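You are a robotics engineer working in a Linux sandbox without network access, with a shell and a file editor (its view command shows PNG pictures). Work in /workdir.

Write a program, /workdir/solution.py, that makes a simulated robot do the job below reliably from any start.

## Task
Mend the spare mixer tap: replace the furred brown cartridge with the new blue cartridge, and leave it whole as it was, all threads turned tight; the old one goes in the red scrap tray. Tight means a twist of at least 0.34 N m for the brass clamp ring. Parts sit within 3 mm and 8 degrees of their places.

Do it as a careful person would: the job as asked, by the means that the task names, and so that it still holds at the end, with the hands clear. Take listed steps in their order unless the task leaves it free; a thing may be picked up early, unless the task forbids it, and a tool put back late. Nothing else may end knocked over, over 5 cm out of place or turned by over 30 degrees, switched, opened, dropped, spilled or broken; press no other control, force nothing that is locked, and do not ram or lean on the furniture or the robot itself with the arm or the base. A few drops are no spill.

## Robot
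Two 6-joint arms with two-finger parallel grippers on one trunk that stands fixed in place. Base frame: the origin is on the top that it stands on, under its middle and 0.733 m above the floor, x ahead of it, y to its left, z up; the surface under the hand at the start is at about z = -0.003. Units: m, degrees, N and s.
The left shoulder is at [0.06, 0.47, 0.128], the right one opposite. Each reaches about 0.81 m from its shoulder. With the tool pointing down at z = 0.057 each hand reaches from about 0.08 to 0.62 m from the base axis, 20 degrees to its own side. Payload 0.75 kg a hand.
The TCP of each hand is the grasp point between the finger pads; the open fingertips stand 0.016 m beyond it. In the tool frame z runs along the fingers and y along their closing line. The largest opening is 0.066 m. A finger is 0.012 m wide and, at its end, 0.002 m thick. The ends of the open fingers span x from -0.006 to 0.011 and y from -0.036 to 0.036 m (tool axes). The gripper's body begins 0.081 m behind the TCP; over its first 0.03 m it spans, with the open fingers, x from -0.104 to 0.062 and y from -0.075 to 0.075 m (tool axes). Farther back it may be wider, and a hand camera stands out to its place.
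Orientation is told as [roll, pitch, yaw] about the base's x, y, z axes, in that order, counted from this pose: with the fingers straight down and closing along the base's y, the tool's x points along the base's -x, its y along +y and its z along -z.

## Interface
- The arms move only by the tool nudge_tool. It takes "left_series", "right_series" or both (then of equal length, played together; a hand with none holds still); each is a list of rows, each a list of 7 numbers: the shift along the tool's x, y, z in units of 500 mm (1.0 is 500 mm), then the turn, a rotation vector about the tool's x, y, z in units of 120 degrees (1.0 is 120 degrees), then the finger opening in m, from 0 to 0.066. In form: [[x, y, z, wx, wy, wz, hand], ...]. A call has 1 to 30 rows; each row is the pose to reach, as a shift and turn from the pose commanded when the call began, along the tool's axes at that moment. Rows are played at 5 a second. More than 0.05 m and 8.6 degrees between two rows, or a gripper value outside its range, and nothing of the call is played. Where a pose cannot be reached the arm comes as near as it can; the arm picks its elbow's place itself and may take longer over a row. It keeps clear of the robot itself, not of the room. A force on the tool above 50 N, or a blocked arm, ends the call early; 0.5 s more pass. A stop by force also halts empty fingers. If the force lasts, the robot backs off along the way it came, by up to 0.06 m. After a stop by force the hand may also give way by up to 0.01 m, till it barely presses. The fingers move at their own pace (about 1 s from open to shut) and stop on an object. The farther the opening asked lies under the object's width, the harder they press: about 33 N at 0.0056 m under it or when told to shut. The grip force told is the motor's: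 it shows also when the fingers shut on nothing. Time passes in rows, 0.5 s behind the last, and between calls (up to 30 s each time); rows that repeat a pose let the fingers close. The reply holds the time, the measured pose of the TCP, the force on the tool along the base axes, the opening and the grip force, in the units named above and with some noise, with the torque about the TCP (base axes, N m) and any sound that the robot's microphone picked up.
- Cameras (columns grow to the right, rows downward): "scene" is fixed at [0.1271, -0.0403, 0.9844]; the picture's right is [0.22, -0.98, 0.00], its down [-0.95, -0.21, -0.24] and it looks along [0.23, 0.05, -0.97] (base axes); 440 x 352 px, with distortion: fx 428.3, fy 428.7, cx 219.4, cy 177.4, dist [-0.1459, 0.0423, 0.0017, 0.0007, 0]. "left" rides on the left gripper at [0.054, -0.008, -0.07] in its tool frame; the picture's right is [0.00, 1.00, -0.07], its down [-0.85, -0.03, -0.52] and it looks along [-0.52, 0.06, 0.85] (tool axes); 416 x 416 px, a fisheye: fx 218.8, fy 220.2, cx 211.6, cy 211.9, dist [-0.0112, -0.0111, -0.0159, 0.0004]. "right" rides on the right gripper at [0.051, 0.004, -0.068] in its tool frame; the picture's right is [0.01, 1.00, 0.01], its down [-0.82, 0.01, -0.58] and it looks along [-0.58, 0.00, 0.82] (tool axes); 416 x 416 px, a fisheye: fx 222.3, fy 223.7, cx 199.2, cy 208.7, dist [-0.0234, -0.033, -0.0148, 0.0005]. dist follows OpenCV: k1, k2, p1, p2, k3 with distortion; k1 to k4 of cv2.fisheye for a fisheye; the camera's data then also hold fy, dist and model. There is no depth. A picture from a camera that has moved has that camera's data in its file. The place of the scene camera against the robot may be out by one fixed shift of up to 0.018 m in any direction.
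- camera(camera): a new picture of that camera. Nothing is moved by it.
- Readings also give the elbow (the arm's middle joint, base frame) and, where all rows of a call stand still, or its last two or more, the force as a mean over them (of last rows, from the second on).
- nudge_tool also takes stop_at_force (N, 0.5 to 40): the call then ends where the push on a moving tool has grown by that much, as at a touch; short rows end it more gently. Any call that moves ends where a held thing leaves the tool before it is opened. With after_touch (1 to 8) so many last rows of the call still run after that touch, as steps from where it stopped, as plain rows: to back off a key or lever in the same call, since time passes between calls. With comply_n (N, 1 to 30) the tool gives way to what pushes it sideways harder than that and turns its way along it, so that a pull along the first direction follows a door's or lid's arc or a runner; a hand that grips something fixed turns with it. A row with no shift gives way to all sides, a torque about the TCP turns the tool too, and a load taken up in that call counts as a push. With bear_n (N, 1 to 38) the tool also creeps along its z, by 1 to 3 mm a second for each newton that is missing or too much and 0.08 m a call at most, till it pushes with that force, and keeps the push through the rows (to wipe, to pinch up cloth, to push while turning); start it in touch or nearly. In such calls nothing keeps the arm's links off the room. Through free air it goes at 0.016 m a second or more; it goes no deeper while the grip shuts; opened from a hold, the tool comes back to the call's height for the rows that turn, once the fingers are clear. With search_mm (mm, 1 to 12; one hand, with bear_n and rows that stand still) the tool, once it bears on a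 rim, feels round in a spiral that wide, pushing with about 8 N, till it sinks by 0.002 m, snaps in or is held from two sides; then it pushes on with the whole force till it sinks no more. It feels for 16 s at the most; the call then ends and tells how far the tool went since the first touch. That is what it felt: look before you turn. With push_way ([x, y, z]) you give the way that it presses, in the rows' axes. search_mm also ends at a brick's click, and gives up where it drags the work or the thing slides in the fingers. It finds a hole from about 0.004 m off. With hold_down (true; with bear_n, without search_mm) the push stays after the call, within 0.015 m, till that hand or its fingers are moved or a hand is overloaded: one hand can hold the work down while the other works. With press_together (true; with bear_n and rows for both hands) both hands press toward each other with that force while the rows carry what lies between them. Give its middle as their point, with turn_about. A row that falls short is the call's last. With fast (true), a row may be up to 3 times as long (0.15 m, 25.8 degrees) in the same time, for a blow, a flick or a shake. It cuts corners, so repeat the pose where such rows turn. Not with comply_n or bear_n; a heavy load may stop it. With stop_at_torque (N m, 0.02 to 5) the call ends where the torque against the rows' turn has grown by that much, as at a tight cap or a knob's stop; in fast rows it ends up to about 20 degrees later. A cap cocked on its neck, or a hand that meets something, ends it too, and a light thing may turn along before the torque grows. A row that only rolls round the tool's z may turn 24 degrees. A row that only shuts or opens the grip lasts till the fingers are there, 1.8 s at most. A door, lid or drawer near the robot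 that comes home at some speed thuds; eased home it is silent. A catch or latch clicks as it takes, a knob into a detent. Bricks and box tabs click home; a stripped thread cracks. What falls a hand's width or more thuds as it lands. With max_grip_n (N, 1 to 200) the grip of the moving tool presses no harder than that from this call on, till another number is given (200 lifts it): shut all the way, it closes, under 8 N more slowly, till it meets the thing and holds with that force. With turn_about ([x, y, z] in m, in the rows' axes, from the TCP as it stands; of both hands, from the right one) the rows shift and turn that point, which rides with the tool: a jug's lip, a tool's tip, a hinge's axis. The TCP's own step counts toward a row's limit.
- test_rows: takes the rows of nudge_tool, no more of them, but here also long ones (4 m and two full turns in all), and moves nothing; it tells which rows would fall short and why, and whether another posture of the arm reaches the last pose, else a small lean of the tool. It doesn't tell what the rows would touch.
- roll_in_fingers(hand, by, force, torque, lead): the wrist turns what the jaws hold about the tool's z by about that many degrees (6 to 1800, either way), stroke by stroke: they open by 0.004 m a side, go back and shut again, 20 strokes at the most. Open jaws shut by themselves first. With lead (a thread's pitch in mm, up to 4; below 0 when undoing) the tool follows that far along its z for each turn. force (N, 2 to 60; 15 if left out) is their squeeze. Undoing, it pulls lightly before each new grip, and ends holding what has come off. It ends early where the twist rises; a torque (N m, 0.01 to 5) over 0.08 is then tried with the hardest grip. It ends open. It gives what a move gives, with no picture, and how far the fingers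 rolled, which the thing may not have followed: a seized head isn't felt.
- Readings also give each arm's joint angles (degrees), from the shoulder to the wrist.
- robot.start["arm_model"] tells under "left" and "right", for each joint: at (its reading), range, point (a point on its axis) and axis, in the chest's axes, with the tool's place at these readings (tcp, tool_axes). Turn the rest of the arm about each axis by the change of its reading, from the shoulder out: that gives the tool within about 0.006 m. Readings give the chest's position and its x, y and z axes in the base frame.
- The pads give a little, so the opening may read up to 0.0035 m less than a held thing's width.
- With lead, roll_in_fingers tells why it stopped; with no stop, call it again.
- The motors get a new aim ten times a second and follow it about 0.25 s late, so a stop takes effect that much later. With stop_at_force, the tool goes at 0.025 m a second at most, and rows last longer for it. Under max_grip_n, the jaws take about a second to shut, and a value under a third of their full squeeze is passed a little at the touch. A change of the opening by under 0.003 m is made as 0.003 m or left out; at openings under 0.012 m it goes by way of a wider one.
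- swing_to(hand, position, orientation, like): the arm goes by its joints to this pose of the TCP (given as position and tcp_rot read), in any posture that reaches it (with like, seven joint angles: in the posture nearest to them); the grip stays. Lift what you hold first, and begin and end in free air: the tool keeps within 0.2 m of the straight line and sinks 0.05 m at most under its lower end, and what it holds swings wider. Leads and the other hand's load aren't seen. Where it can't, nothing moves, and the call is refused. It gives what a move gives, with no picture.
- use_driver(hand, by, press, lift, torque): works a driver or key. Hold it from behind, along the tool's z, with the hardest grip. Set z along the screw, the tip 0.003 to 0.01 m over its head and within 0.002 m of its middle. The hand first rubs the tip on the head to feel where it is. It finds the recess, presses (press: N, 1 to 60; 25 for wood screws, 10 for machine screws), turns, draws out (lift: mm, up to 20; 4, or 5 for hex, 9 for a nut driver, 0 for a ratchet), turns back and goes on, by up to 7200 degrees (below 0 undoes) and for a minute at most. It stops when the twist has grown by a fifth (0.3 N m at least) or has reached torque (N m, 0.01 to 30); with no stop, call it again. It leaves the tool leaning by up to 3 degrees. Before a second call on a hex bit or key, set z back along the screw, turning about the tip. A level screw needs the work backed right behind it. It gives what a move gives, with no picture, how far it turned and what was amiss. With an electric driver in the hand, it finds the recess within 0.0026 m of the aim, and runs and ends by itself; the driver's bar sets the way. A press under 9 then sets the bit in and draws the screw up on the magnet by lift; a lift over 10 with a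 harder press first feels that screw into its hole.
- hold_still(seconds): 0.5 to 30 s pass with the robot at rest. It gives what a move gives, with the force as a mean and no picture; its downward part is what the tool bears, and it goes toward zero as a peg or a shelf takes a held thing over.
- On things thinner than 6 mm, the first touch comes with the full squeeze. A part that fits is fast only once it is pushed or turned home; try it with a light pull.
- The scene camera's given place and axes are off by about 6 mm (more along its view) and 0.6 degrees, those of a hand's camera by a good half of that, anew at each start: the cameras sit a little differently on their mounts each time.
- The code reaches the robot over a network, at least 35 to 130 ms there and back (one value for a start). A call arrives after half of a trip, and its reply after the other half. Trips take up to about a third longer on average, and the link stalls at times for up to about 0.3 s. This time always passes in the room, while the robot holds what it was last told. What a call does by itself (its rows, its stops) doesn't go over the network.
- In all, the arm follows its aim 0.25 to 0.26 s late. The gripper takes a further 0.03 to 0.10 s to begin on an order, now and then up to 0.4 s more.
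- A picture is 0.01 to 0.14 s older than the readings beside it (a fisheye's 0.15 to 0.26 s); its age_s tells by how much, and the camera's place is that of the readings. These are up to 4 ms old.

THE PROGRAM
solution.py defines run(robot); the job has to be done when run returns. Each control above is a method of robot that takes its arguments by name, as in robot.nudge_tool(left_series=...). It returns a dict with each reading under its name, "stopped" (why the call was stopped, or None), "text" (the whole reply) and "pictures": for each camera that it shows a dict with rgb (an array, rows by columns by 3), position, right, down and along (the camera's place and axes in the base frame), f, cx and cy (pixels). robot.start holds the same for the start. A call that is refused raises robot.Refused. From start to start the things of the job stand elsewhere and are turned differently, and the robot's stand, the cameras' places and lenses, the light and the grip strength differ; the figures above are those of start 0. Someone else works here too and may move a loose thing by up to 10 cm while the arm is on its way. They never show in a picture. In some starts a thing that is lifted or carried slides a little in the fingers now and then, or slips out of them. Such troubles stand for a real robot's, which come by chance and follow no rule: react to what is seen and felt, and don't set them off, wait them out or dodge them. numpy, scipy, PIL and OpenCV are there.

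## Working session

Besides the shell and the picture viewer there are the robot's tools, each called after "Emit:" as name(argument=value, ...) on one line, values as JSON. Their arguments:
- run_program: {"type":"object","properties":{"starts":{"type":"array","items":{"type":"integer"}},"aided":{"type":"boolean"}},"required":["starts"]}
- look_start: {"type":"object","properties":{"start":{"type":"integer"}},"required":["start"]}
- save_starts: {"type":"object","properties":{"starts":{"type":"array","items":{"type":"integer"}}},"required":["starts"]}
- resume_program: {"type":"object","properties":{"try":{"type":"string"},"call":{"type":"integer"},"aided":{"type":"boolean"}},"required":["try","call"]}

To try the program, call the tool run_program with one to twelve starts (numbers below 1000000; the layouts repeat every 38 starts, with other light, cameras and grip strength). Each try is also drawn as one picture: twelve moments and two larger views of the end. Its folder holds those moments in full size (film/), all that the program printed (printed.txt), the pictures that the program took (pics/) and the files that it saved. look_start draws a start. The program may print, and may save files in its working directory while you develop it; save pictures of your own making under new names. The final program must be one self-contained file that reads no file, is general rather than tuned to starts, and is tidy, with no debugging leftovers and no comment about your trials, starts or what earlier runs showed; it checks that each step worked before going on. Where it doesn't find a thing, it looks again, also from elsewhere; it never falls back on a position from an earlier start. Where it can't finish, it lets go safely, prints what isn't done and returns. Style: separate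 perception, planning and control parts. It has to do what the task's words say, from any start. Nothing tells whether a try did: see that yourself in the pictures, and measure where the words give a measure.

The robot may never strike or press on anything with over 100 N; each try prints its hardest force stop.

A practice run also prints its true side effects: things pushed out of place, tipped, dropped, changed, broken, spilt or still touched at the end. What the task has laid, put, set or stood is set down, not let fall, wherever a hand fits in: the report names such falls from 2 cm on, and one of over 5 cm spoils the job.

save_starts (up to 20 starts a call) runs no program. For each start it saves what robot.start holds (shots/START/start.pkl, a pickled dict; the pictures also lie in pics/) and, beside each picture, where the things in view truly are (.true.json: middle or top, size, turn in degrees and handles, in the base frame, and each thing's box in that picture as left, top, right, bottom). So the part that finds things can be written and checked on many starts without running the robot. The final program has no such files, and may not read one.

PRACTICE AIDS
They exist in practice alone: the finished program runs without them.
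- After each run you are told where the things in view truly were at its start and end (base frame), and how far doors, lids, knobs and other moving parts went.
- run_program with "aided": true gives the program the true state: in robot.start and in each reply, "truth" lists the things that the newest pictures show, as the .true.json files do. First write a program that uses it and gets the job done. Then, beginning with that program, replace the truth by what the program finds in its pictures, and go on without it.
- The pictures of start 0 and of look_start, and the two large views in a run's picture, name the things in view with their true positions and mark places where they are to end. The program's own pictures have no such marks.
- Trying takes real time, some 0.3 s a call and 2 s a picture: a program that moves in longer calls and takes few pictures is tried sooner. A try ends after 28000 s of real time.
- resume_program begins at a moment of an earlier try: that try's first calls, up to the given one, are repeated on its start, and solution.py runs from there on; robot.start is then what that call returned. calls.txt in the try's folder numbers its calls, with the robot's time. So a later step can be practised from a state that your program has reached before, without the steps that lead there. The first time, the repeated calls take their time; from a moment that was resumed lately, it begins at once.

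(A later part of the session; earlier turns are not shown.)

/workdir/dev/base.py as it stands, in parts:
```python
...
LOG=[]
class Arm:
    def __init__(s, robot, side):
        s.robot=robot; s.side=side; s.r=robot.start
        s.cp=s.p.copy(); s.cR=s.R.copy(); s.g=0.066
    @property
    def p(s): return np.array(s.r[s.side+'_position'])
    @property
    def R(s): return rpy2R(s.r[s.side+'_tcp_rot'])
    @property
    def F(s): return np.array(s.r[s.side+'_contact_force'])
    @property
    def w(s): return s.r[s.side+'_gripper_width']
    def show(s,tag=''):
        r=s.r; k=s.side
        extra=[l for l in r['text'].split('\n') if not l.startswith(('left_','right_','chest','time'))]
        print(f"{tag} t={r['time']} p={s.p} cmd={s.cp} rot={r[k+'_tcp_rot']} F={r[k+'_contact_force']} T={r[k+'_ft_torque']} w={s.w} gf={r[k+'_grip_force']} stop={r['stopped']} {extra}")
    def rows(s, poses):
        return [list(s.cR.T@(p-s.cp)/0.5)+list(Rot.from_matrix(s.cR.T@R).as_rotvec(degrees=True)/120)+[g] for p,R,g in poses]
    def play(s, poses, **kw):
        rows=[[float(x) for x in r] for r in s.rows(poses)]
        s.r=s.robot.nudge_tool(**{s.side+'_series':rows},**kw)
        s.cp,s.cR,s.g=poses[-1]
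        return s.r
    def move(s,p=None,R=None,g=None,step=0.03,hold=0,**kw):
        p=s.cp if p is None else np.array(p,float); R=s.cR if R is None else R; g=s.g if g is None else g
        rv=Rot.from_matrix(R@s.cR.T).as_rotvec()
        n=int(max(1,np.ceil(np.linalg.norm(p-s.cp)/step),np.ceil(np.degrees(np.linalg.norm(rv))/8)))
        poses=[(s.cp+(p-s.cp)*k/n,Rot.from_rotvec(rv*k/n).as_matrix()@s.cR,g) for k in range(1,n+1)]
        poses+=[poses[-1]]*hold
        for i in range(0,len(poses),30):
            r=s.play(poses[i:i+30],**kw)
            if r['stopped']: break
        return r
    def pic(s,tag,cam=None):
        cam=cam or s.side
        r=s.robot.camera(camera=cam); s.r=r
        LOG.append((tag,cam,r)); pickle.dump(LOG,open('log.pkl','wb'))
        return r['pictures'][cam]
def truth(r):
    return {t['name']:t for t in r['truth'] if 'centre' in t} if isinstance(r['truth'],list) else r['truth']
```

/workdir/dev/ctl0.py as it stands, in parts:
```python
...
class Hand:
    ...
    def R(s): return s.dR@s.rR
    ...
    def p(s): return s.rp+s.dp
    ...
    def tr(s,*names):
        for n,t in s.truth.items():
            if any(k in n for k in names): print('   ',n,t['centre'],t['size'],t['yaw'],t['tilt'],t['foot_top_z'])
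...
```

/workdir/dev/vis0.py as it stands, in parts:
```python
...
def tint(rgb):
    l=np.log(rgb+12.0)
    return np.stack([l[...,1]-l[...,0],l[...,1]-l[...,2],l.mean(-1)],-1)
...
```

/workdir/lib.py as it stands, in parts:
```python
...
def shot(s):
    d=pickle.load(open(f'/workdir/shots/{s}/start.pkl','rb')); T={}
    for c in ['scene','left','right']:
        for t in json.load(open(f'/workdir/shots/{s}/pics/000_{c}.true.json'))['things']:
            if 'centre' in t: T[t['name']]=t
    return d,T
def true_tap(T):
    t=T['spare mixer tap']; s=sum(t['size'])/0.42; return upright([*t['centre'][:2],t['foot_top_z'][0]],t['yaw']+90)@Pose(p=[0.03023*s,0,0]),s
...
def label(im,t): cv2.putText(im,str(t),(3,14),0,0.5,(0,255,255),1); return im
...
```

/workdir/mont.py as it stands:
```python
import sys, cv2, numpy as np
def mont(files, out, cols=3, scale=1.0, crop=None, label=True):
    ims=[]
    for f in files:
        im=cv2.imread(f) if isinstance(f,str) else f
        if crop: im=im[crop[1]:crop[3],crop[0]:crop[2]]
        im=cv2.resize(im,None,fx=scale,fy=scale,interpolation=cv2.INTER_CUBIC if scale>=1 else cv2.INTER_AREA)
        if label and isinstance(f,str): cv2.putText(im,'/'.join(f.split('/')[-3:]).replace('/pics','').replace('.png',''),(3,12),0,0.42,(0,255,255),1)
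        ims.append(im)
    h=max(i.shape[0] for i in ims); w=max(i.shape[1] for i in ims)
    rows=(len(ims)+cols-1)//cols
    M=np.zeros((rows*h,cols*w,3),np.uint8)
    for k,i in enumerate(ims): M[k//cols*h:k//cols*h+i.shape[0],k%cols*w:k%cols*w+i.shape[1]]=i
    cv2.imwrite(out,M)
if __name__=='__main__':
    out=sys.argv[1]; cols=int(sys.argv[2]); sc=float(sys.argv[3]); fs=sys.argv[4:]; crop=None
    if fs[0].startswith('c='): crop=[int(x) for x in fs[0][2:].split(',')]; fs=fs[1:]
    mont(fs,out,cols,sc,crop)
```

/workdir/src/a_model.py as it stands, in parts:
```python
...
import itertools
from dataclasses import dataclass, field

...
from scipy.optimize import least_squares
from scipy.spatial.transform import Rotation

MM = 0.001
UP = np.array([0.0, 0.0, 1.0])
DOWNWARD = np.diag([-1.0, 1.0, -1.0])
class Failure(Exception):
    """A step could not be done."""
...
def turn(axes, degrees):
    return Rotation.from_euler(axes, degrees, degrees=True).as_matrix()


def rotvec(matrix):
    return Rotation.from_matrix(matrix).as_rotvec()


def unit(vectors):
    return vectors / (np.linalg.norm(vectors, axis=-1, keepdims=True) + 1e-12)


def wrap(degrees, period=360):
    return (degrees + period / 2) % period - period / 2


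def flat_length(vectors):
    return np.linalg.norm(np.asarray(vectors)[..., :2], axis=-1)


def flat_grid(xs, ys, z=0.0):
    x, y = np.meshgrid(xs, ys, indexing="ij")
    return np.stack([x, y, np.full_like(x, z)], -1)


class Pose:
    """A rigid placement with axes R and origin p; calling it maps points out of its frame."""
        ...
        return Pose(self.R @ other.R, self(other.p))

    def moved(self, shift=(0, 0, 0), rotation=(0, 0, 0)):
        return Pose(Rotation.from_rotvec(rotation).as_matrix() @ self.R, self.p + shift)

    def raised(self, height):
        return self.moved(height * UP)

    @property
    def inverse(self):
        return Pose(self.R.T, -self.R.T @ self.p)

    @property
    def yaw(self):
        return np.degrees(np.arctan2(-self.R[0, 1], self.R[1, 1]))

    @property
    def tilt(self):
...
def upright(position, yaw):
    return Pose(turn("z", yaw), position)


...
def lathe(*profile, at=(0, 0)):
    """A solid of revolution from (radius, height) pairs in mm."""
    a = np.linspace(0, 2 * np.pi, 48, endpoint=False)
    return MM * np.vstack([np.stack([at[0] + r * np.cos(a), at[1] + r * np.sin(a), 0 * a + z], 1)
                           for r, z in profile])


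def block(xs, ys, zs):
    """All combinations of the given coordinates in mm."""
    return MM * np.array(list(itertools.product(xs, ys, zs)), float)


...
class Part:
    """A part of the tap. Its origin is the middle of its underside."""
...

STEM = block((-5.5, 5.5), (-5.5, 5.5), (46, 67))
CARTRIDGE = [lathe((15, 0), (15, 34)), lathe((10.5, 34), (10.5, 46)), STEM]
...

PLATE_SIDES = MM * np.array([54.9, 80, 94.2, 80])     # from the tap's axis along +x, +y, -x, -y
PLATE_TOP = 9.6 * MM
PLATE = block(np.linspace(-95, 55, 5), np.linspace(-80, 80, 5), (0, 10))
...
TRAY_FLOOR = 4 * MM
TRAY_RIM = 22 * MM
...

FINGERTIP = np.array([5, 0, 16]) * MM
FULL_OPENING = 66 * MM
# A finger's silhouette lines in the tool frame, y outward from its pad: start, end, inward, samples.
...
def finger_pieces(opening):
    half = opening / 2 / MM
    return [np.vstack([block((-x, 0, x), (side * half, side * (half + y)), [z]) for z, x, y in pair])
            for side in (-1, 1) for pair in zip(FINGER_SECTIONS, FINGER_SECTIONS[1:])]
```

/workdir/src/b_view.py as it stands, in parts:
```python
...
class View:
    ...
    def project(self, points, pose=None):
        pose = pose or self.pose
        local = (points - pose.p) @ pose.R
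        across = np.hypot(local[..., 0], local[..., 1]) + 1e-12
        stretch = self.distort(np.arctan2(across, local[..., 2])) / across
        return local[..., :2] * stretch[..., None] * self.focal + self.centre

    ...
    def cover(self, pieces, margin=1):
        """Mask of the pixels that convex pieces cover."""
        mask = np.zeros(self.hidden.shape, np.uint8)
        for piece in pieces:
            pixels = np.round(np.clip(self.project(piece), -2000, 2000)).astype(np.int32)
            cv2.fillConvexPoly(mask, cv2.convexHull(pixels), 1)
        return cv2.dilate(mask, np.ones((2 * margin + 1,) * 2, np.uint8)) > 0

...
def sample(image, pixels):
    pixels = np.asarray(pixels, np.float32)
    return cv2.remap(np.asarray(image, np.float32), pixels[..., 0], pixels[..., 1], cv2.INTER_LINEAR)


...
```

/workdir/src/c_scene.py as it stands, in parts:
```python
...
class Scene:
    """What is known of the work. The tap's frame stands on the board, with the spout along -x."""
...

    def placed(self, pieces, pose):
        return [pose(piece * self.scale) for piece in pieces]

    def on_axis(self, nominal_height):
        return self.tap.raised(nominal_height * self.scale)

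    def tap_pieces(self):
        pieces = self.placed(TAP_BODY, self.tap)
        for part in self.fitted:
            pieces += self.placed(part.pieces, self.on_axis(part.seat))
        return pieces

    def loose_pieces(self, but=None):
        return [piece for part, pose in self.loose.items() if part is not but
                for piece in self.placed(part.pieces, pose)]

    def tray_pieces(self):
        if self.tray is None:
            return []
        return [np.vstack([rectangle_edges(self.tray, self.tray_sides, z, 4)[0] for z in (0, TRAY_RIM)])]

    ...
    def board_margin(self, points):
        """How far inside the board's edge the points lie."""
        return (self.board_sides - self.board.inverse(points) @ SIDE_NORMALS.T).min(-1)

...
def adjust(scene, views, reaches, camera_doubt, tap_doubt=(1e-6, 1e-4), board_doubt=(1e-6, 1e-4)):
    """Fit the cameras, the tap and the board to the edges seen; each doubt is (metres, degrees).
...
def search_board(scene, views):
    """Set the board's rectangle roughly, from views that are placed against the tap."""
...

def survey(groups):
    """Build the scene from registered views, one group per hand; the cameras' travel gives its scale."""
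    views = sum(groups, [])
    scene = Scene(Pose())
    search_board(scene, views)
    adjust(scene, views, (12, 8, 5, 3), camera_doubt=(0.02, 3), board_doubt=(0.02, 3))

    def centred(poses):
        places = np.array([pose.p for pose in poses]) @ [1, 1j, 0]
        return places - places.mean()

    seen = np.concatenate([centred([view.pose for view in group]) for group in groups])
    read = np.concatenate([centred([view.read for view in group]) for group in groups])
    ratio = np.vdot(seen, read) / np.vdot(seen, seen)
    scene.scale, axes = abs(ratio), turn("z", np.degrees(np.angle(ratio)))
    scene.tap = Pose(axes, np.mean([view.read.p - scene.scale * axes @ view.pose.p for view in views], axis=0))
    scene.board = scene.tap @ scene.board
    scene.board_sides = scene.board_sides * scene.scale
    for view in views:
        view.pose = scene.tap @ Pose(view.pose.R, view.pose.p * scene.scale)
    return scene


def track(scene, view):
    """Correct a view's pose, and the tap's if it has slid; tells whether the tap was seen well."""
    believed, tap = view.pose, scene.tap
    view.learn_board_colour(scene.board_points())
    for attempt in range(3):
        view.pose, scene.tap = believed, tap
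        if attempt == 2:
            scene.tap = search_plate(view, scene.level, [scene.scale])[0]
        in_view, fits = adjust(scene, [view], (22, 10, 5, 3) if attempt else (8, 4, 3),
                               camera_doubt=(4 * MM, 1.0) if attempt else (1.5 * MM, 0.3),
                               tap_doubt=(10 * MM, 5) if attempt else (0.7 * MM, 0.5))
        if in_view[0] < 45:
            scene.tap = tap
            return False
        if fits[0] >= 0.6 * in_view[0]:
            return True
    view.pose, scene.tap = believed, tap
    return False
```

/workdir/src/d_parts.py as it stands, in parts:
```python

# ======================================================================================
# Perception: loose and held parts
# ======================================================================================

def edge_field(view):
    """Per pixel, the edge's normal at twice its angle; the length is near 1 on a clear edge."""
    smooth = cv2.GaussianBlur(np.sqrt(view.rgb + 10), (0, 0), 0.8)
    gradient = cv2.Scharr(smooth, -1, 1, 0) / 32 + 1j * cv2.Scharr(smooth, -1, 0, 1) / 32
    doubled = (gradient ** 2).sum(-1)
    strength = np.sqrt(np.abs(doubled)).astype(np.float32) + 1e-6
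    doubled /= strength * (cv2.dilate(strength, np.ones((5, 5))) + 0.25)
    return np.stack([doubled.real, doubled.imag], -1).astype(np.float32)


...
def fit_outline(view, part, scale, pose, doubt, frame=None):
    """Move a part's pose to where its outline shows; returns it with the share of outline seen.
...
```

View /workdir/v/a.png

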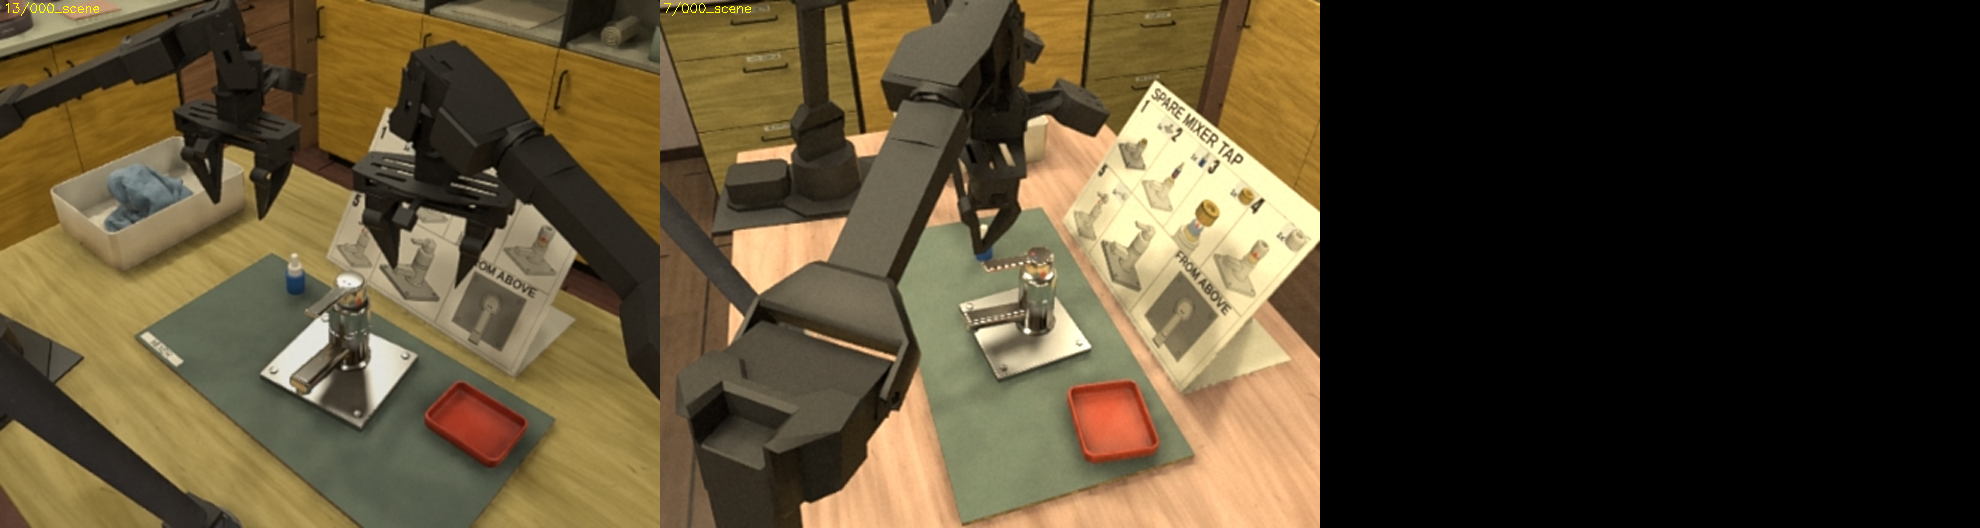

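```bash
cd /workdir && python - <<'EOF'
from lib import *
names={}
for s in range(38):
    d,T=shot(s)
    for n,t in T.items(): names.setdefault(n,[]).append(t['centre'][2]+t.get('size',[0])[-1]/2)
print({n:(len(v),round(max(v),3)) for n,v in names.items()})
for s in range(38):
    d,T=shot(s); tap,sc=true_tap(T); b=T['mixer work board']; B=upright(b['centre'],b['yaw']+90); l=T.get('mixer tap leaflet'); n=T.get('new blue cartridge'); tr=T.get('red scrap tray')
    L=upright(l['centre'],l['yaw']+90)
    if s%2==0 or s==11: print(s,np.array(d['left_position']),np.array(d['right_position']),'byaw',B.yaw.round(),np.array(b['size'][:2])/2,'leaf',B.inverse(L([[-l['size'][1]/2,y*l['size'][0]/2,0] for y in(-1,1)]))[:,:2].ravel(),'new',n and B.inverse(n['centre'])[:2],'tray',tr and B.inverse(tr['centre'])[:2])
EOF
```

```text
{'new blue cartridge': (38, 0.079), 'chrome cover': (38, 0.128), 'tap lever': (38, 0.17), 'spare mixer tap': (38, 0.103), 'red scrap tray': (38, 0.033), 'mixer work board': (38, 0.009), 'mixer tap leaflet': (38, 0.284), 'blue pyjama top': (2, 0.029), 'pyjama basket': (2, 0.079)}
0 [0.3  0.18 0.3 ] [ 0.28 -0.09  0.3 ] byaw 5.0 [0.3  0.14] leaf [ 0.2  -0.13  0.18  0.26] new [-0.    0.12] tray [ 0.06 -0.22]
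2 [0.31 0.17 0.3 ] [ 0.3  -0.47  0.33] byaw -9.0 [0.29 0.16] leaf [ 0.2  -0.24  0.19  0.18] new [-0.01  0.18] tray [ 0.07 -0.2 ]
4 [0.28 0.08 0.31] [ 0.27 -0.12  0.31] byaw -14.0 [0.29 0.15] leaf [ 0.2  -0.19  0.18  0.24] new [0.13 0.2 ] tray [ 0.07 -0.23]
6 [0.26 0.12 0.3 ] [ 0.27 -0.12  0.3 ] byaw -0.0 [0.29 0.15] leaf [ 0.19 -0.21  0.18  0.18] new [0.14 0.15] tray [ 0.07 -0.22]
8 [0.28 0.08 0.29] [ 0.31 -0.18  0.33] byaw -15.0 [0.29 0.14] leaf [ 0.17 -0.22  0.17  0.23] new [0.1  0.18] tray [ 0.07 -0.22]
10 [0.27 0.12 0.3 ] [ 0.27 -0.11  0.3 ] byaw 7.0 [0.32 0.15] leaf [ 0.18 -0.17  0.19  0.28] new [-0.01  0.2 ] tray [ 0.06 -0.23]
11 [0.29 0.2  0.29] [ 0.28 -0.08  0.29] byaw 1.0 [0.32 0.16] leaf [ 0.19 -0.24  0.18  0.16] new [0.14 0.08] tray [ 0.04 -0.24]
12 [0.27 0.22 0.3 ] [ 0.3  -0.47  0.33] byaw 4.0 [0.28 0.14] leaf [ 0.19 -0.13  0.19  0.31] new [0.   0.13] tray [ 0.06 -0.21]
14 [0.28 0.06 0.29] [ 0.33 -0.26  0.29] byaw -1.0 [0.29 0.15] leaf [ 0.19 -0.16  0.23  0.23] new [0.13 0.12] tray [ 0.07 -0.21]
16 [0.28 0.08 0.28] [ 0.27 -0.09  0.28] byaw -12.0 [0.32 0.15] leaf [ 0.2  -0.3   0.18  0.13] new [0.11 0.17] tray [ 0.08 -0.21]
18 [0.28 0.07 0.29] [ 0.3  -0.19  0.32] byaw -13.0 [0.3  0.15] leaf [ 0.19 -0.16  0.17  0.24] new [-0.01  0.17] tray [ 0.06 -0.22]
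20 [0.31 0.18 0.3 ] [ 0.4  -0.47  0.29] byaw 6.0 [0.31 0.15] leaf [ 0.19 -0.21  0.17  0.22] new [0.13 0.12] tray [ 0.06 -0.21]
22 [0.33 0.3  0.3 ] [ 0.28 -0.06  0.3 ] byaw -9.0 [0.31 0.14] leaf [ 0.18 -0.17  0.21  0.24] new [0.12 0.04] tray [ 0.05 -0.23]
24 [0.26 0.13 0.3 ] [ 0.27 -0.11  0.3 ] byaw 2.0 [0.32 0.16] leaf [ 0.19 -0.14  0.21  0.25] new [0.01 0.18] tray [ 0.07 -0.23]
26 [0.31 0.18 0.3 ] [ 0.27 -0.11  0.3 ] byaw 13.0 [0.3  0.15] leaf [ 0.21 -0.19  0.21  0.23] new [0.09 0.18] tray [ 0.05 -0.23]
28 [0.4  0.47 0.28] [ 0.33 -0.26  0.28] byaw -8.0 [0.31 0.15] leaf [ 0.19 -0.16  0.18  0.28] new [-0.01  0.18] tray [ 0.08 -0.22]
30 [0.4  0.47 0.29] [ 0.34 -0.33  0.3 ] byaw -7.0 [0.3  0.16] leaf [ 0.2  -0.26  0.2   0.18] new [0.09 0.21] tray [ 0.04 -0.22]
32 [0.28 0.09 0.28] [ 0.27 -0.1   0.28] byaw -10.0 [0.32 0.16] leaf [ 0.18 -0.25  0.2   0.19] new [0.08 0.15] tray [ 0.08 -0.24]
34 [0.28 0.08 0.3 ] [ 0.27 -0.11  0.3 ] byaw -6.0 [0.28 0.15] leaf [ 0.17 -0.14  0.19  0.27] new [-0.    0.15] tray [ 0.06 -0.22]
36 [0.3  0.19 0.28] [ 0.28 -0.08  0.28] byaw 11.0 [0.29 0.14] leaf [ 0.16 -0.22  0.19  0.18] new [0.05 0.16] tray [ 0.05 -0.2 ]
```

```bash
cd /workdir && python - <<'EOF'
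import re
s=open('src/a_model.py').read()
a=s.index('STEM = block'); b=s.index('PLATE_SIDES')
s=s[:a]+'''STEM = [lathe((10.4, 33), (10.4, 46)), block((-4.4, 4.4), (-4.4, 4.4), (46, 66.7))]
STEM_TOP = [block((-4.4, 4.4), (-4.4, 4.4), [66.7])]
CARTRIDGE = [lathe((14.9, 0), (14.9, 33))] + STEM
LEVER_ARM = np.vstack([block([-15], (-8.3, 8.3), (23, 26.7)), block([-83.1], (-8.8, 8.8), (26, 30.2))])

OLD = Part("old cartridge", CARTRIDGE, 15 * MM, 67 * MM,
           seat=70 * MM, entry=90 * MM, tips=23 * MM, marks=STEM_TOP)
NEW = Part("new cartridge", CARTRIDGE, 15 * MM, 67 * MM,
           seat=70 * MM, entry=90 * MM, tips=20 * MM, marks=STEM_TOP)
SUNK = Part("cartridge in the bore", [lathe((14.9, 33))] + STEM, 15 * MM, 67 * MM,
            seat=70 * MM, entry=90 * MM, tips=24 * MM, marks=STEM_TOP)
RING = Part("clamp ring", [lathe((23.2, 0), (23.2, 21)), lathe((22.3, 22.8))], 23.5 * MM, 23 * MM,
            seat=84 * MM, entry=96 * MM, tips=3 * MM, marks=[lathe((11, 22.8))])
COVER = Part("cover", [lathe((27, 0), (27, 27), (25.8, 31), (22, 33.5), (14, 35.5))], 27 * MM, 35.5 * MM,
             seat=78 * MM, entry=107 * MM, tips=5 * MM, marks=[lathe((12, 35.5))])
LEVER = Part("lever", [lathe((20.8, 0), (20.7, 14), (17.6, 26.3)), LEVER_ARM, lathe((17.6, 26.3))],
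             21 * MM, 31.5 * MM, seat=120 * MM, entry=137 * MM, tips=3 * MM,
             marks=[lathe((2, 26.9), at=(-7, y)) for y in (-3.9, 3.9)])

'''+s[b:]
s=s.replace('''FINGERTIP = np.array([5, 0, 16]) * MM
''','''FINGERTIPS = block((0, 10), [0], [16])
PAD_MIDDLE = np.array([2, 0, 8]) * MM
GRIPPER_BODY = [block((-30, 30), (-75, 75), (-81, -111)), block((40, 66), (-20, 20), (-62, -111)),
                block((-104, 0), (-25, 25), (-81, -130))]
''')
s=s.replace('from scipy.spatial.transform','from scipy.spatial import cKDTree\nfrom scipy.spatial.transform')
s=s.replace('''    @property
    def inverse(self):''','''    def gap(self, other):
        """The shift and the rotation that lead to another pose."""
        return np.r_[other.p - self.p, rotvec(other.R @ self.R.T)]

    @property
    def inverse(self):''')
s=s.replace('''

# ======================================================================================
# Models''','''

class Arm:
    """An arm's kinematics, with the joint offsets and the shift that pictures have shown."""
    JOINTS = [0, 1, 3, 4, 5, 6]
    SHOULDER, ELBOW, ROLL = 1, 2, 5

    def __init__(self, start, side):
        model = start["arm_model"][side]
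        chest = Pose(np.array(start["chest axes"]).T, start["chest position"])
        self.home = np.radians(model["at"])[self.JOINTS]
        self.limits = np.radians(model["range"])[self.JOINTS].T
        self.points = chest(model["point"])[self.JOINTS]
        self.axes = unit(np.array(model["axis"])[self.JOINTS] @ chest.R.T)
        self.tool = Pose(Rotation.from_matrix(chest.R @ np.array(model["tool_axes"]).T).as_matrix(),
                         chest(model["tcp"]))
        self.errors = np.zeros(9)

    def chain(self, joints):
        """The tool's pose as the robot reads it, and its Jacobian."""
        link, axes, points = Pose(), [], []
        rotations = Rotation.from_rotvec(self.axes * (joints - self.home)[:, None]).as_matrix()
        for rotation, axis, point in zip(rotations, self.axes, self.points):
            axes.append(link.R @ axis)
            points.append(link(point))
            link = link @ Pose(rotation, point - rotation @ point)
        tool = link @ self.tool
        return tool, np.hstack([np.cross(axes, tool.p - points), axes]).T

    def solve(self, pose, joints):
        """The joints at which the robot reads this pose, or None."""
        for _ in range(40):
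            tool, jacobian = self.chain(joints)
            gap = tool.gap(pose)
            if np.abs(gap).max() < 1e-6:
                return joints
            step = np.linalg.solve(jacobian.T @ jacobian + 1e-6 * np.eye(6), jacobian.T @ gap)
            joints = np.clip(joints + step * min(1, 0.3 / np.abs(step).max()), *self.limits)
        return None

    def true_pose(self, joints):
        return self.chain(joints + self.errors[:6])[0].moved(self.errors[6:])

    def joints_for(self, pose, near=None):
        """The joints at which the tool truly has this pose, or None."""
        joints = self.solve(pose.moved(-self.errors[6:]), self.home if near is None else near)
        return None if joints is None else joints - self.errors[:6]

    def learn(self, joints, pose):
        """Make the least change of the errors that explains a pose seen at these joints."""
        doubt = np.r_[np.radians([0.3, 0.4, 0.6, 0.6, 0.6, 0.6]), [2 * MM] * 3]
        slopes = np.hstack([self.chain(joints + self.errors[:6])[1], np.eye(6, 3)])
        for _ in range(2):
            self.errors = self.errors + doubt * (np.linalg.pinv(slopes * doubt) @ self.true_pose(joints).gap(pose))

    def bearing(self, point):
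        """Level distance and direction of a point from the shoulder."""
        x, y, _ = point - self.points[self.SHOULDER]
        return np.hypot(x, y), np.degrees(np.arctan2(y, x))


# ======================================================================================
# Models''')
open('src/a_model.py','w').write(s)

s=open('src/c_scene.py').read()
a=s.index('def survey'); b=s.index('def track')
s=s[:a]+'''def survey(shots):
    """Build the scene from registered views, given as (view, arm, joints, camera mount).

    The cameras' travel gives its scale, and the same fit gives the arms' errors.
    """
    views = [shot[0] for shot in shots]
    arms = list(dict.fromkeys(shot[1] for shot in shots))
    scene = Scene(Pose())
    search_board(scene, views)
    adjust(scene, views, (12, 8, 5, 3), camera_doubt=(0.02, 3), board_doubt=(0.02, 3))

    def misfit(x):
        scene.tap, scene.scale = upright(x[:3], x[3]), x[4]
        terms = []
        for arm, errors in zip(arms, x[5:].reshape(-1, 9)):
            arm.errors = errors
            terms.append(errors / np.r_[np.radians([1, 1, 1, 2, 2, 4]), [3 * MM] * 3])
        for view, arm, joints, mount in shots:
            seen = scene.tap @ Pose(view.pose.R, view.pose.p * scene.scale)
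            terms.append(seen.gap(arm.true_pose(joints) @ mount) / np.repeat([MM, np.radians(0.4)], 3))
        return np.concatenate(terms)

    misfit(least_squares(misfit, np.r_[0.35, 0, 0, 0, 1, np.zeros(9 * len(arms))], loss="soft_l1", x_scale="jac").x)
    scene.board = scene.tap @ scene.board
    scene.board_sides = scene.board_sides * scene.scale
    for view in views:
        view.pose = scene.tap @ Pose(view.pose.R, view.pose.p * scene.scale)
    return scene


'''+s[b:]
open('src/c_scene.py','w').write(s)
EOF
cat >> src/d_parts.py <<'EOF'


def blobs(mask, least):
    labels, count = ndimage.label(mask)
    return [blob for blob in (labels == k for k in range(1, count + 1)) if blob.sum() >= least]


def board_grid(scene, beyond, cell):
    ahead, left, behind, right = scene.board_sides + beyond
    return scene.board(flat_grid(np.arange(-behind, ahead, cell), np.arange(-right, left, cell)))


def standing_guesses(scene, view, part):
    """Poses at which a part may stand, from patches that are neither board nor a known thing."""
    cell = 2 * MM
    points = board_grid(scene, 40 * MM if part is NEW else -2 * MM, cell)
    if part is NEW:
        mask, height = view.tint[..., 0] - view.tint[..., 1] > 0.55, 16 * MM
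    else:
        known = (scene.tap_pieces() + scene.placed([PLATE], scene.tap)
                 + scene.loose_pieces(but=part) + scene.tray_pieces())
        mask, height = (view.off_board > 1.2) & ~view.cover(known, 3), 0.8 * part.height
    mask = sample(mask & ~view.hidden, view.project(points + height * UP)) > 0.5
    guesses = []
    for blob in blobs(ndimage.binary_fill_holes(ndimage.binary_closing(mask)), 50):
        depth = ndimage.distance_transform_edt(blob)
        middle, hub = points[blob].mean(0), points[depth > 0.9 * depth.max()].mean(0)
        if part is NEW:
            guesses.append(upright(middle, 0))
        elif depth.max() * cell > 0.5 * part.radius:
            guesses.append(upright(hub, np.degrees(np.arctan2(*(hub - middle)[1::-1]))))
    return guesses


def find_standing(scene, view, part):
    """The pose of a part that stands on the board, or None."""
    def fit(pose, spread):
        twist = {NEW: 25, LEVER: 2 * spread}.get(part, 0)
        return fit_outline(view, part, scene.scale, upright([*pose.p[:2], scene.level], pose.yaw),
                           (spread, spread, 1.5, 0.5, 0.5, twist))

    fits = [fit(scene.loose[part], 2.5)] if part in scene.loose else []
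    if not fits or fits[0][1] < CLEARLY_SEEN:
        fits += [fit(fit(guess, 5)[0], 1.5) for guess in standing_guesses(scene, view, part)]
    pose, share = max(fits, key=lambda result: result[1], default=(None, 0))
    return pose if share >= JUST_SEEN else None


def find_tray(scene, view):
    """The red tray's pose and half sides, or None if it is not wholly in view."""
    cell = 3 * MM
    points = board_grid(scene, 0.1, cell)
    red = (view.tint[..., 0] < -0.55) & (view.tint[..., 1] < -0.8 * view.tint[..., 0])
    inside = np.all([sample(red & ~view.hidden, view.project(points + z * UP)) > 0.5
                     for z in (TRAY_FLOOR, TRAY_RIM)], axis=0)
    for blob in blobs(ndimage.binary_fill_holes(inside), 500):
        middle, size, yaw = cv2.minAreaRect((points[blob][:, :2] / MM).astype(np.float32))
        if 65 < min(size) and 85 < max(size) < 140 and blob.sum() * (cell / MM) ** 2 > 0.85 * np.prod(size):
            return upright([*MM * np.array(middle), scene.level], yaw), MM * np.tile(size, 2) / 2 + 1.5 * cell
    return None


def measure_held(view, part, scale, tool, believed):
    """A held part's pose in the tool's frame, with the share of its outline seen."""
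    pads = tool @ Pose(p=PAD_MIDDLE)
    twist = 3 if part in (OLD, NEW, LEVER) else 0
    pose, share = fit_outline(view, part, scale, tool @ believed, (2.5, 0.6, 3, 0.7, 4, twist), pads)
    pose, share = fit_outline(view, part, scale, pose, (1, 0.4, 1, 0.5, 2, twist / 2), pads)
    return tool.inverse @ pose, share
EOF
python - <<'EOF'
s=open('/workdir/src/d_parts.py').read()
s=s.replace('''def edge_field''','''JUST_SEEN, CLEARLY_SEEN = 0.3, 0.42      # shares of a part's outline


def edge_field''',1)
open('/workdir/src/d_parts.py','w').write(s)
EOF
cat > src/e_plan.py <<'EOF'


# ======================================================================================
# Planning
# ======================================================================================

HEADROOM = 15 * MM
LEAST_ELBOW_BEND = np.radians(33)


def tool_axes(yaw, lean=0):
    """Fingers down, turned by yaw, then leant about their closing line so that they point ahead."""
    return turn("z", yaw) @ turn("y", -lean) @ DOWNWARD


def grasp_pose(scene, part, position, yaw, lean=0):
    """The tool's pose for holding an upright part whose underside is at this position."""
    tool = Pose(tool_axes(yaw, lean))
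    return Pose(tool.R, position - np.r_[tool(PAD_MIDDLE)[:2], tool(FINGERTIPS)[:, 2].min() - part.tips * scene.scale])


def opening_for(scene, part):
    return min(FULL_OPENING, 2 * part.radius * scene.scale + 20 * MM)


def travel_level(scene):
    """The height above which fingertips and held parts pass over everything on the board."""
    return max(piece[:, 2].max() for piece in scene.tap_pieces()) + HEADROOM


def within_reach(arm, pose):
    joints = arm.joints_for(pose)
    return joints is not None and joints[Arm.ELBOW] > LEAST_ELBOW_BEND


def least_lean(scene, arm, part, position, yaw):
    """The smallest lean with which a part can be taken at this place and lifted clear, or None."""
    lifted = np.r_[position[:2], travel_level(scene.without(part))]
    return next((lean for lean in range(0, 46, 3)
                 if all(within_reach(arm, grasp_pose(scene, part, place, yaw, lean)) for place in (lifted, position))),
                None)


def tap_grasp(scene, arm, part):
    """Yaw and lean of the tool for taking a part off the tap or fitting it."""
    direction = arm.bearing(scene.tap.p)[1]
    seat = scene.on_axis(part.seat).p
    options = []
    for limit in (0, 15) if part is LEVER else (0, 30, 90):
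        yaw = scene.tap.yaw + np.clip(direction - scene.tap.yaw, -limit, limit)
        lean = least_lean(scene, arm, part, seat, yaw)
        if lean is not None:
            options.append((yaw, lean))
    if not options:
        raise Failure(f"the {part.name} is out of reach")
    return min(options, key=lambda option: option[1])


def cloud(pieces, count):
    """Points spread over convex pieces."""
    chance = np.random.default_rng(0)
    ends = np.concatenate([chance.choice(piece, (count, 2)) for piece in pieces])
    return ends[:, 0] + chance.beta(0.5, 0.5, (len(ends), 1)) * (ends[:, 1] - ends[:, 0])


def obstacles(scene, but):
    """All things but one, as a function that tells how far a set of points keeps from them."""
    rise, along = np.meshgrid(np.arange(0, 0.28, 0.01), np.arange(-0.35, 0.35, 0.01))
    leaflet = np.stack([scene.board_sides[0] + 20 * MM + 0.6 * rise, along, rise], -1).reshape(-1, 3)
    others = scene.without(but)
    pieces = others.tap_pieces() + others.loose_pieces() + scene.tray_pieces() + scene.placed([PLATE], scene.tap)
    tree = cKDTree(np.vstack([cloud(pieces, 1000), scene.board(leaflet)]))
    return lambda points, enough: min(enough, tree.query(points, distance_upper_bound=enough)[0].min())


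def gripper_points(scene, part):
    return cloud(finger_pieces(opening_for(scene, part)) + GRIPPER_BODY, 40)


def board_grasp(scene, arm, part, least):
    """Yaw and lean (at least `least`) of the tool for taking a part that stands on the board."""
    pose = scene.loose[part]
    room, gripper = obstacles(scene, part), gripper_points(scene, part)
    usual = pose.yaw + tap_grasp(scene, arm, part)[0] - scene.tap.yaw if part is LEVER else 0
    options = []
    for extra in (0,) if part is LEVER else range(-105, 106, 15):
        yaw = wrap(usual + extra)
        lean = least_lean(scene, arm, part, pose.p, yaw)
        if lean is not None:
            lean = max(lean, least)
            clear = room(grasp_pose(scene, part, pose.p, yaw, lean)(gripper), 18 * MM)
            options.append((clear / MM - 0.01 * abs(extra) - 0.2 * lean, yaw, lean))
    if not options:
        raise Failure(f"the {part.name} is out of reach")
    return max(options)[1:]


def parking_place(scene, arm, part, in_hand):
    """A free place on the board for a held part: the part's pose there."""
    room, tool = obstacles(scene, part), in_hand.inverse
    gripper, body = tool(gripper_points(scene, part)), cloud(scene.placed(part.pieces, Pose()), 60)
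    spots = board_grid(scene, -part.radius - 12 * MM, 12 * MM).reshape(-1, 3)
    options = []
    for spot in spots:
        distance = arm.bearing(spot)[0]
        if not 0.24 < distance < 0.6 or flat_length(spot) < 0.2 or room([spot], 35 * MM) < 35 * MM:
            continue
        for yaw in (0, -30, 30, -60, 60):
            pose = upright(spot, yaw - tool.yaw)
            clear = min(room(pose(body), 35 * MM), 2 * room(pose(gripper), 20 * MM))
            merit = (clear + 0.2 * min(scene.board_margin(spot), 55 * MM) - 0.02 * flat_length(spot - scene.tap.p)
                     - 0.1 * max(0, distance - 0.48) - 0.02 * MM * abs(yaw))
            options.append((merit, pose))
    for _, pose in sorted(options, key=lambda option: -option[0]):
        if all(within_reach(arm, pose.raised(z) @ tool) for z in (travel_level(scene) - scene.level, 0)):
            return pose
    raise Failure(f"there is no free place for the {part.name}")
EOF
python - <<'EOF'
s=open('/workdir/src/c_scene.py').read()
s=s.replace('''    def placed(self''','''    def without(self, part):
        return replace(self, fitted=[other for other in self.fitted if other is not part],
                       loose={other: pose for other, pose in self.loose.items() if other is not part})

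    def placed(self''')
s=s.replace('''    def loose_pieces(self, but=None):
        return [piece for part, pose in self.loose.items() if part is not but
                for piece in self.placed(part.pieces, pose)]''','''    def loose_pieces(self):
        return [piece for part, pose in self.loose.items() for piece in self.placed(part.pieces, pose)]''')
open('/workdir/src/c_scene.py','w').write(s)
s=open('/workdir/src/d_parts.py').read()
s=s.replace('scene.loose_pieces(but=part)','scene.without(part).loose_pieces()')
open('/workdir/src/d_parts.py','w').write(s)
s=open('/workdir/src/a_model.py').read()
s=s.replace('import dataclass, field','import dataclass, field, replace')
open('/workdir/src/a_model.py','w').write(s)
EOF
grep -h "heard\|snap\|pop" runs/02[12]_start0/printed.txt | tail -5 | cut -c1-400; cat dev/e6.py | head -40; grep -h "STOPPED" runs/*/printed.txt | cut -c1-500 | tail -4
```

```text
down 1.5,-0.6,102.2:17snap 1.6,-0.6,101.7:20 1.6,-0.5,101.7:27pop 1.7,-0.5,101.8:28 1.7,-0.4,101.9:24 1.7,-0.4,101.9:32 1.6,-0.4,101.8:28 1.6,-0.4,101.8:32 1.6,-0.3,101.9:36
def down(h,p,R,step=0.002,fmax=13):
    out=[]; q=h.qc.copy(); q[1]=h.q[1]-np.radians(0.6); h.play([q])
    for i in range(60):
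        e=np.array(p)-h.p; w=Rot.from_matrix(R@h.R.T).as_rotvec()
        if e[2]>-0.0003: break
        nudge(h,[*np.clip(e[:2]*0.5,-0.001,0.001),-step],w*0.3); F=h.r[h.side+'_contact_force'][2]; e=(h.p-p)*1000
        out.append(f"{e[0]:.1f},{e[1]:.1f},{h.p[2]*1000:.1f}:{F:.0f}{h.r.get('heard','')}")
        if F>fmax: break
    print('down',' '.join(out[-9:]))
def run(robot):
    L,Rr,T=restore(robot,'015_start0',0); R=rpy2R([0,0,5]); c=np.array([0.375,0.05,0]); T['spare mixer tap']['centre'][1]=0.0473
    try:
        for off in (3.5,2.5,1.5,-1.5,-2.5,0):
            o=c+[0.0008,off/1000,0]
            settle(L,o+[0,0,0.16],R); L.locate(T,lever=False)
            down(L,o+[0,0,0.105],R); L.pic('on'); L.tr('ring','spare')
            if off: L.move(o+[0,0,0.16],R,learn=False,step=0.005)
        for k in range(6):
            roll(L,-30,10); L.show(); 
        L.pic('on'); L.tr('ring','spare')
    finally: save(L,Rr)
STOPPED p=[375.7  50.7 111.8] rot=[ -0.2  -0.2 -39.7] off=[   0.1   -1.1   -1.     0.     0.2 -165.2] F=[0.0, 2.2, 0.2] T=[-0.11, -0.11, -0.76] w=0.0462 gf=32.4 stopped in row 8 (left hand): the torque grew by the amount asked; the commanded pose is now the measured one ['stopped in row 8 (left hand): the torque grew by the amount asked; the commanded pose is now the measured one']
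```

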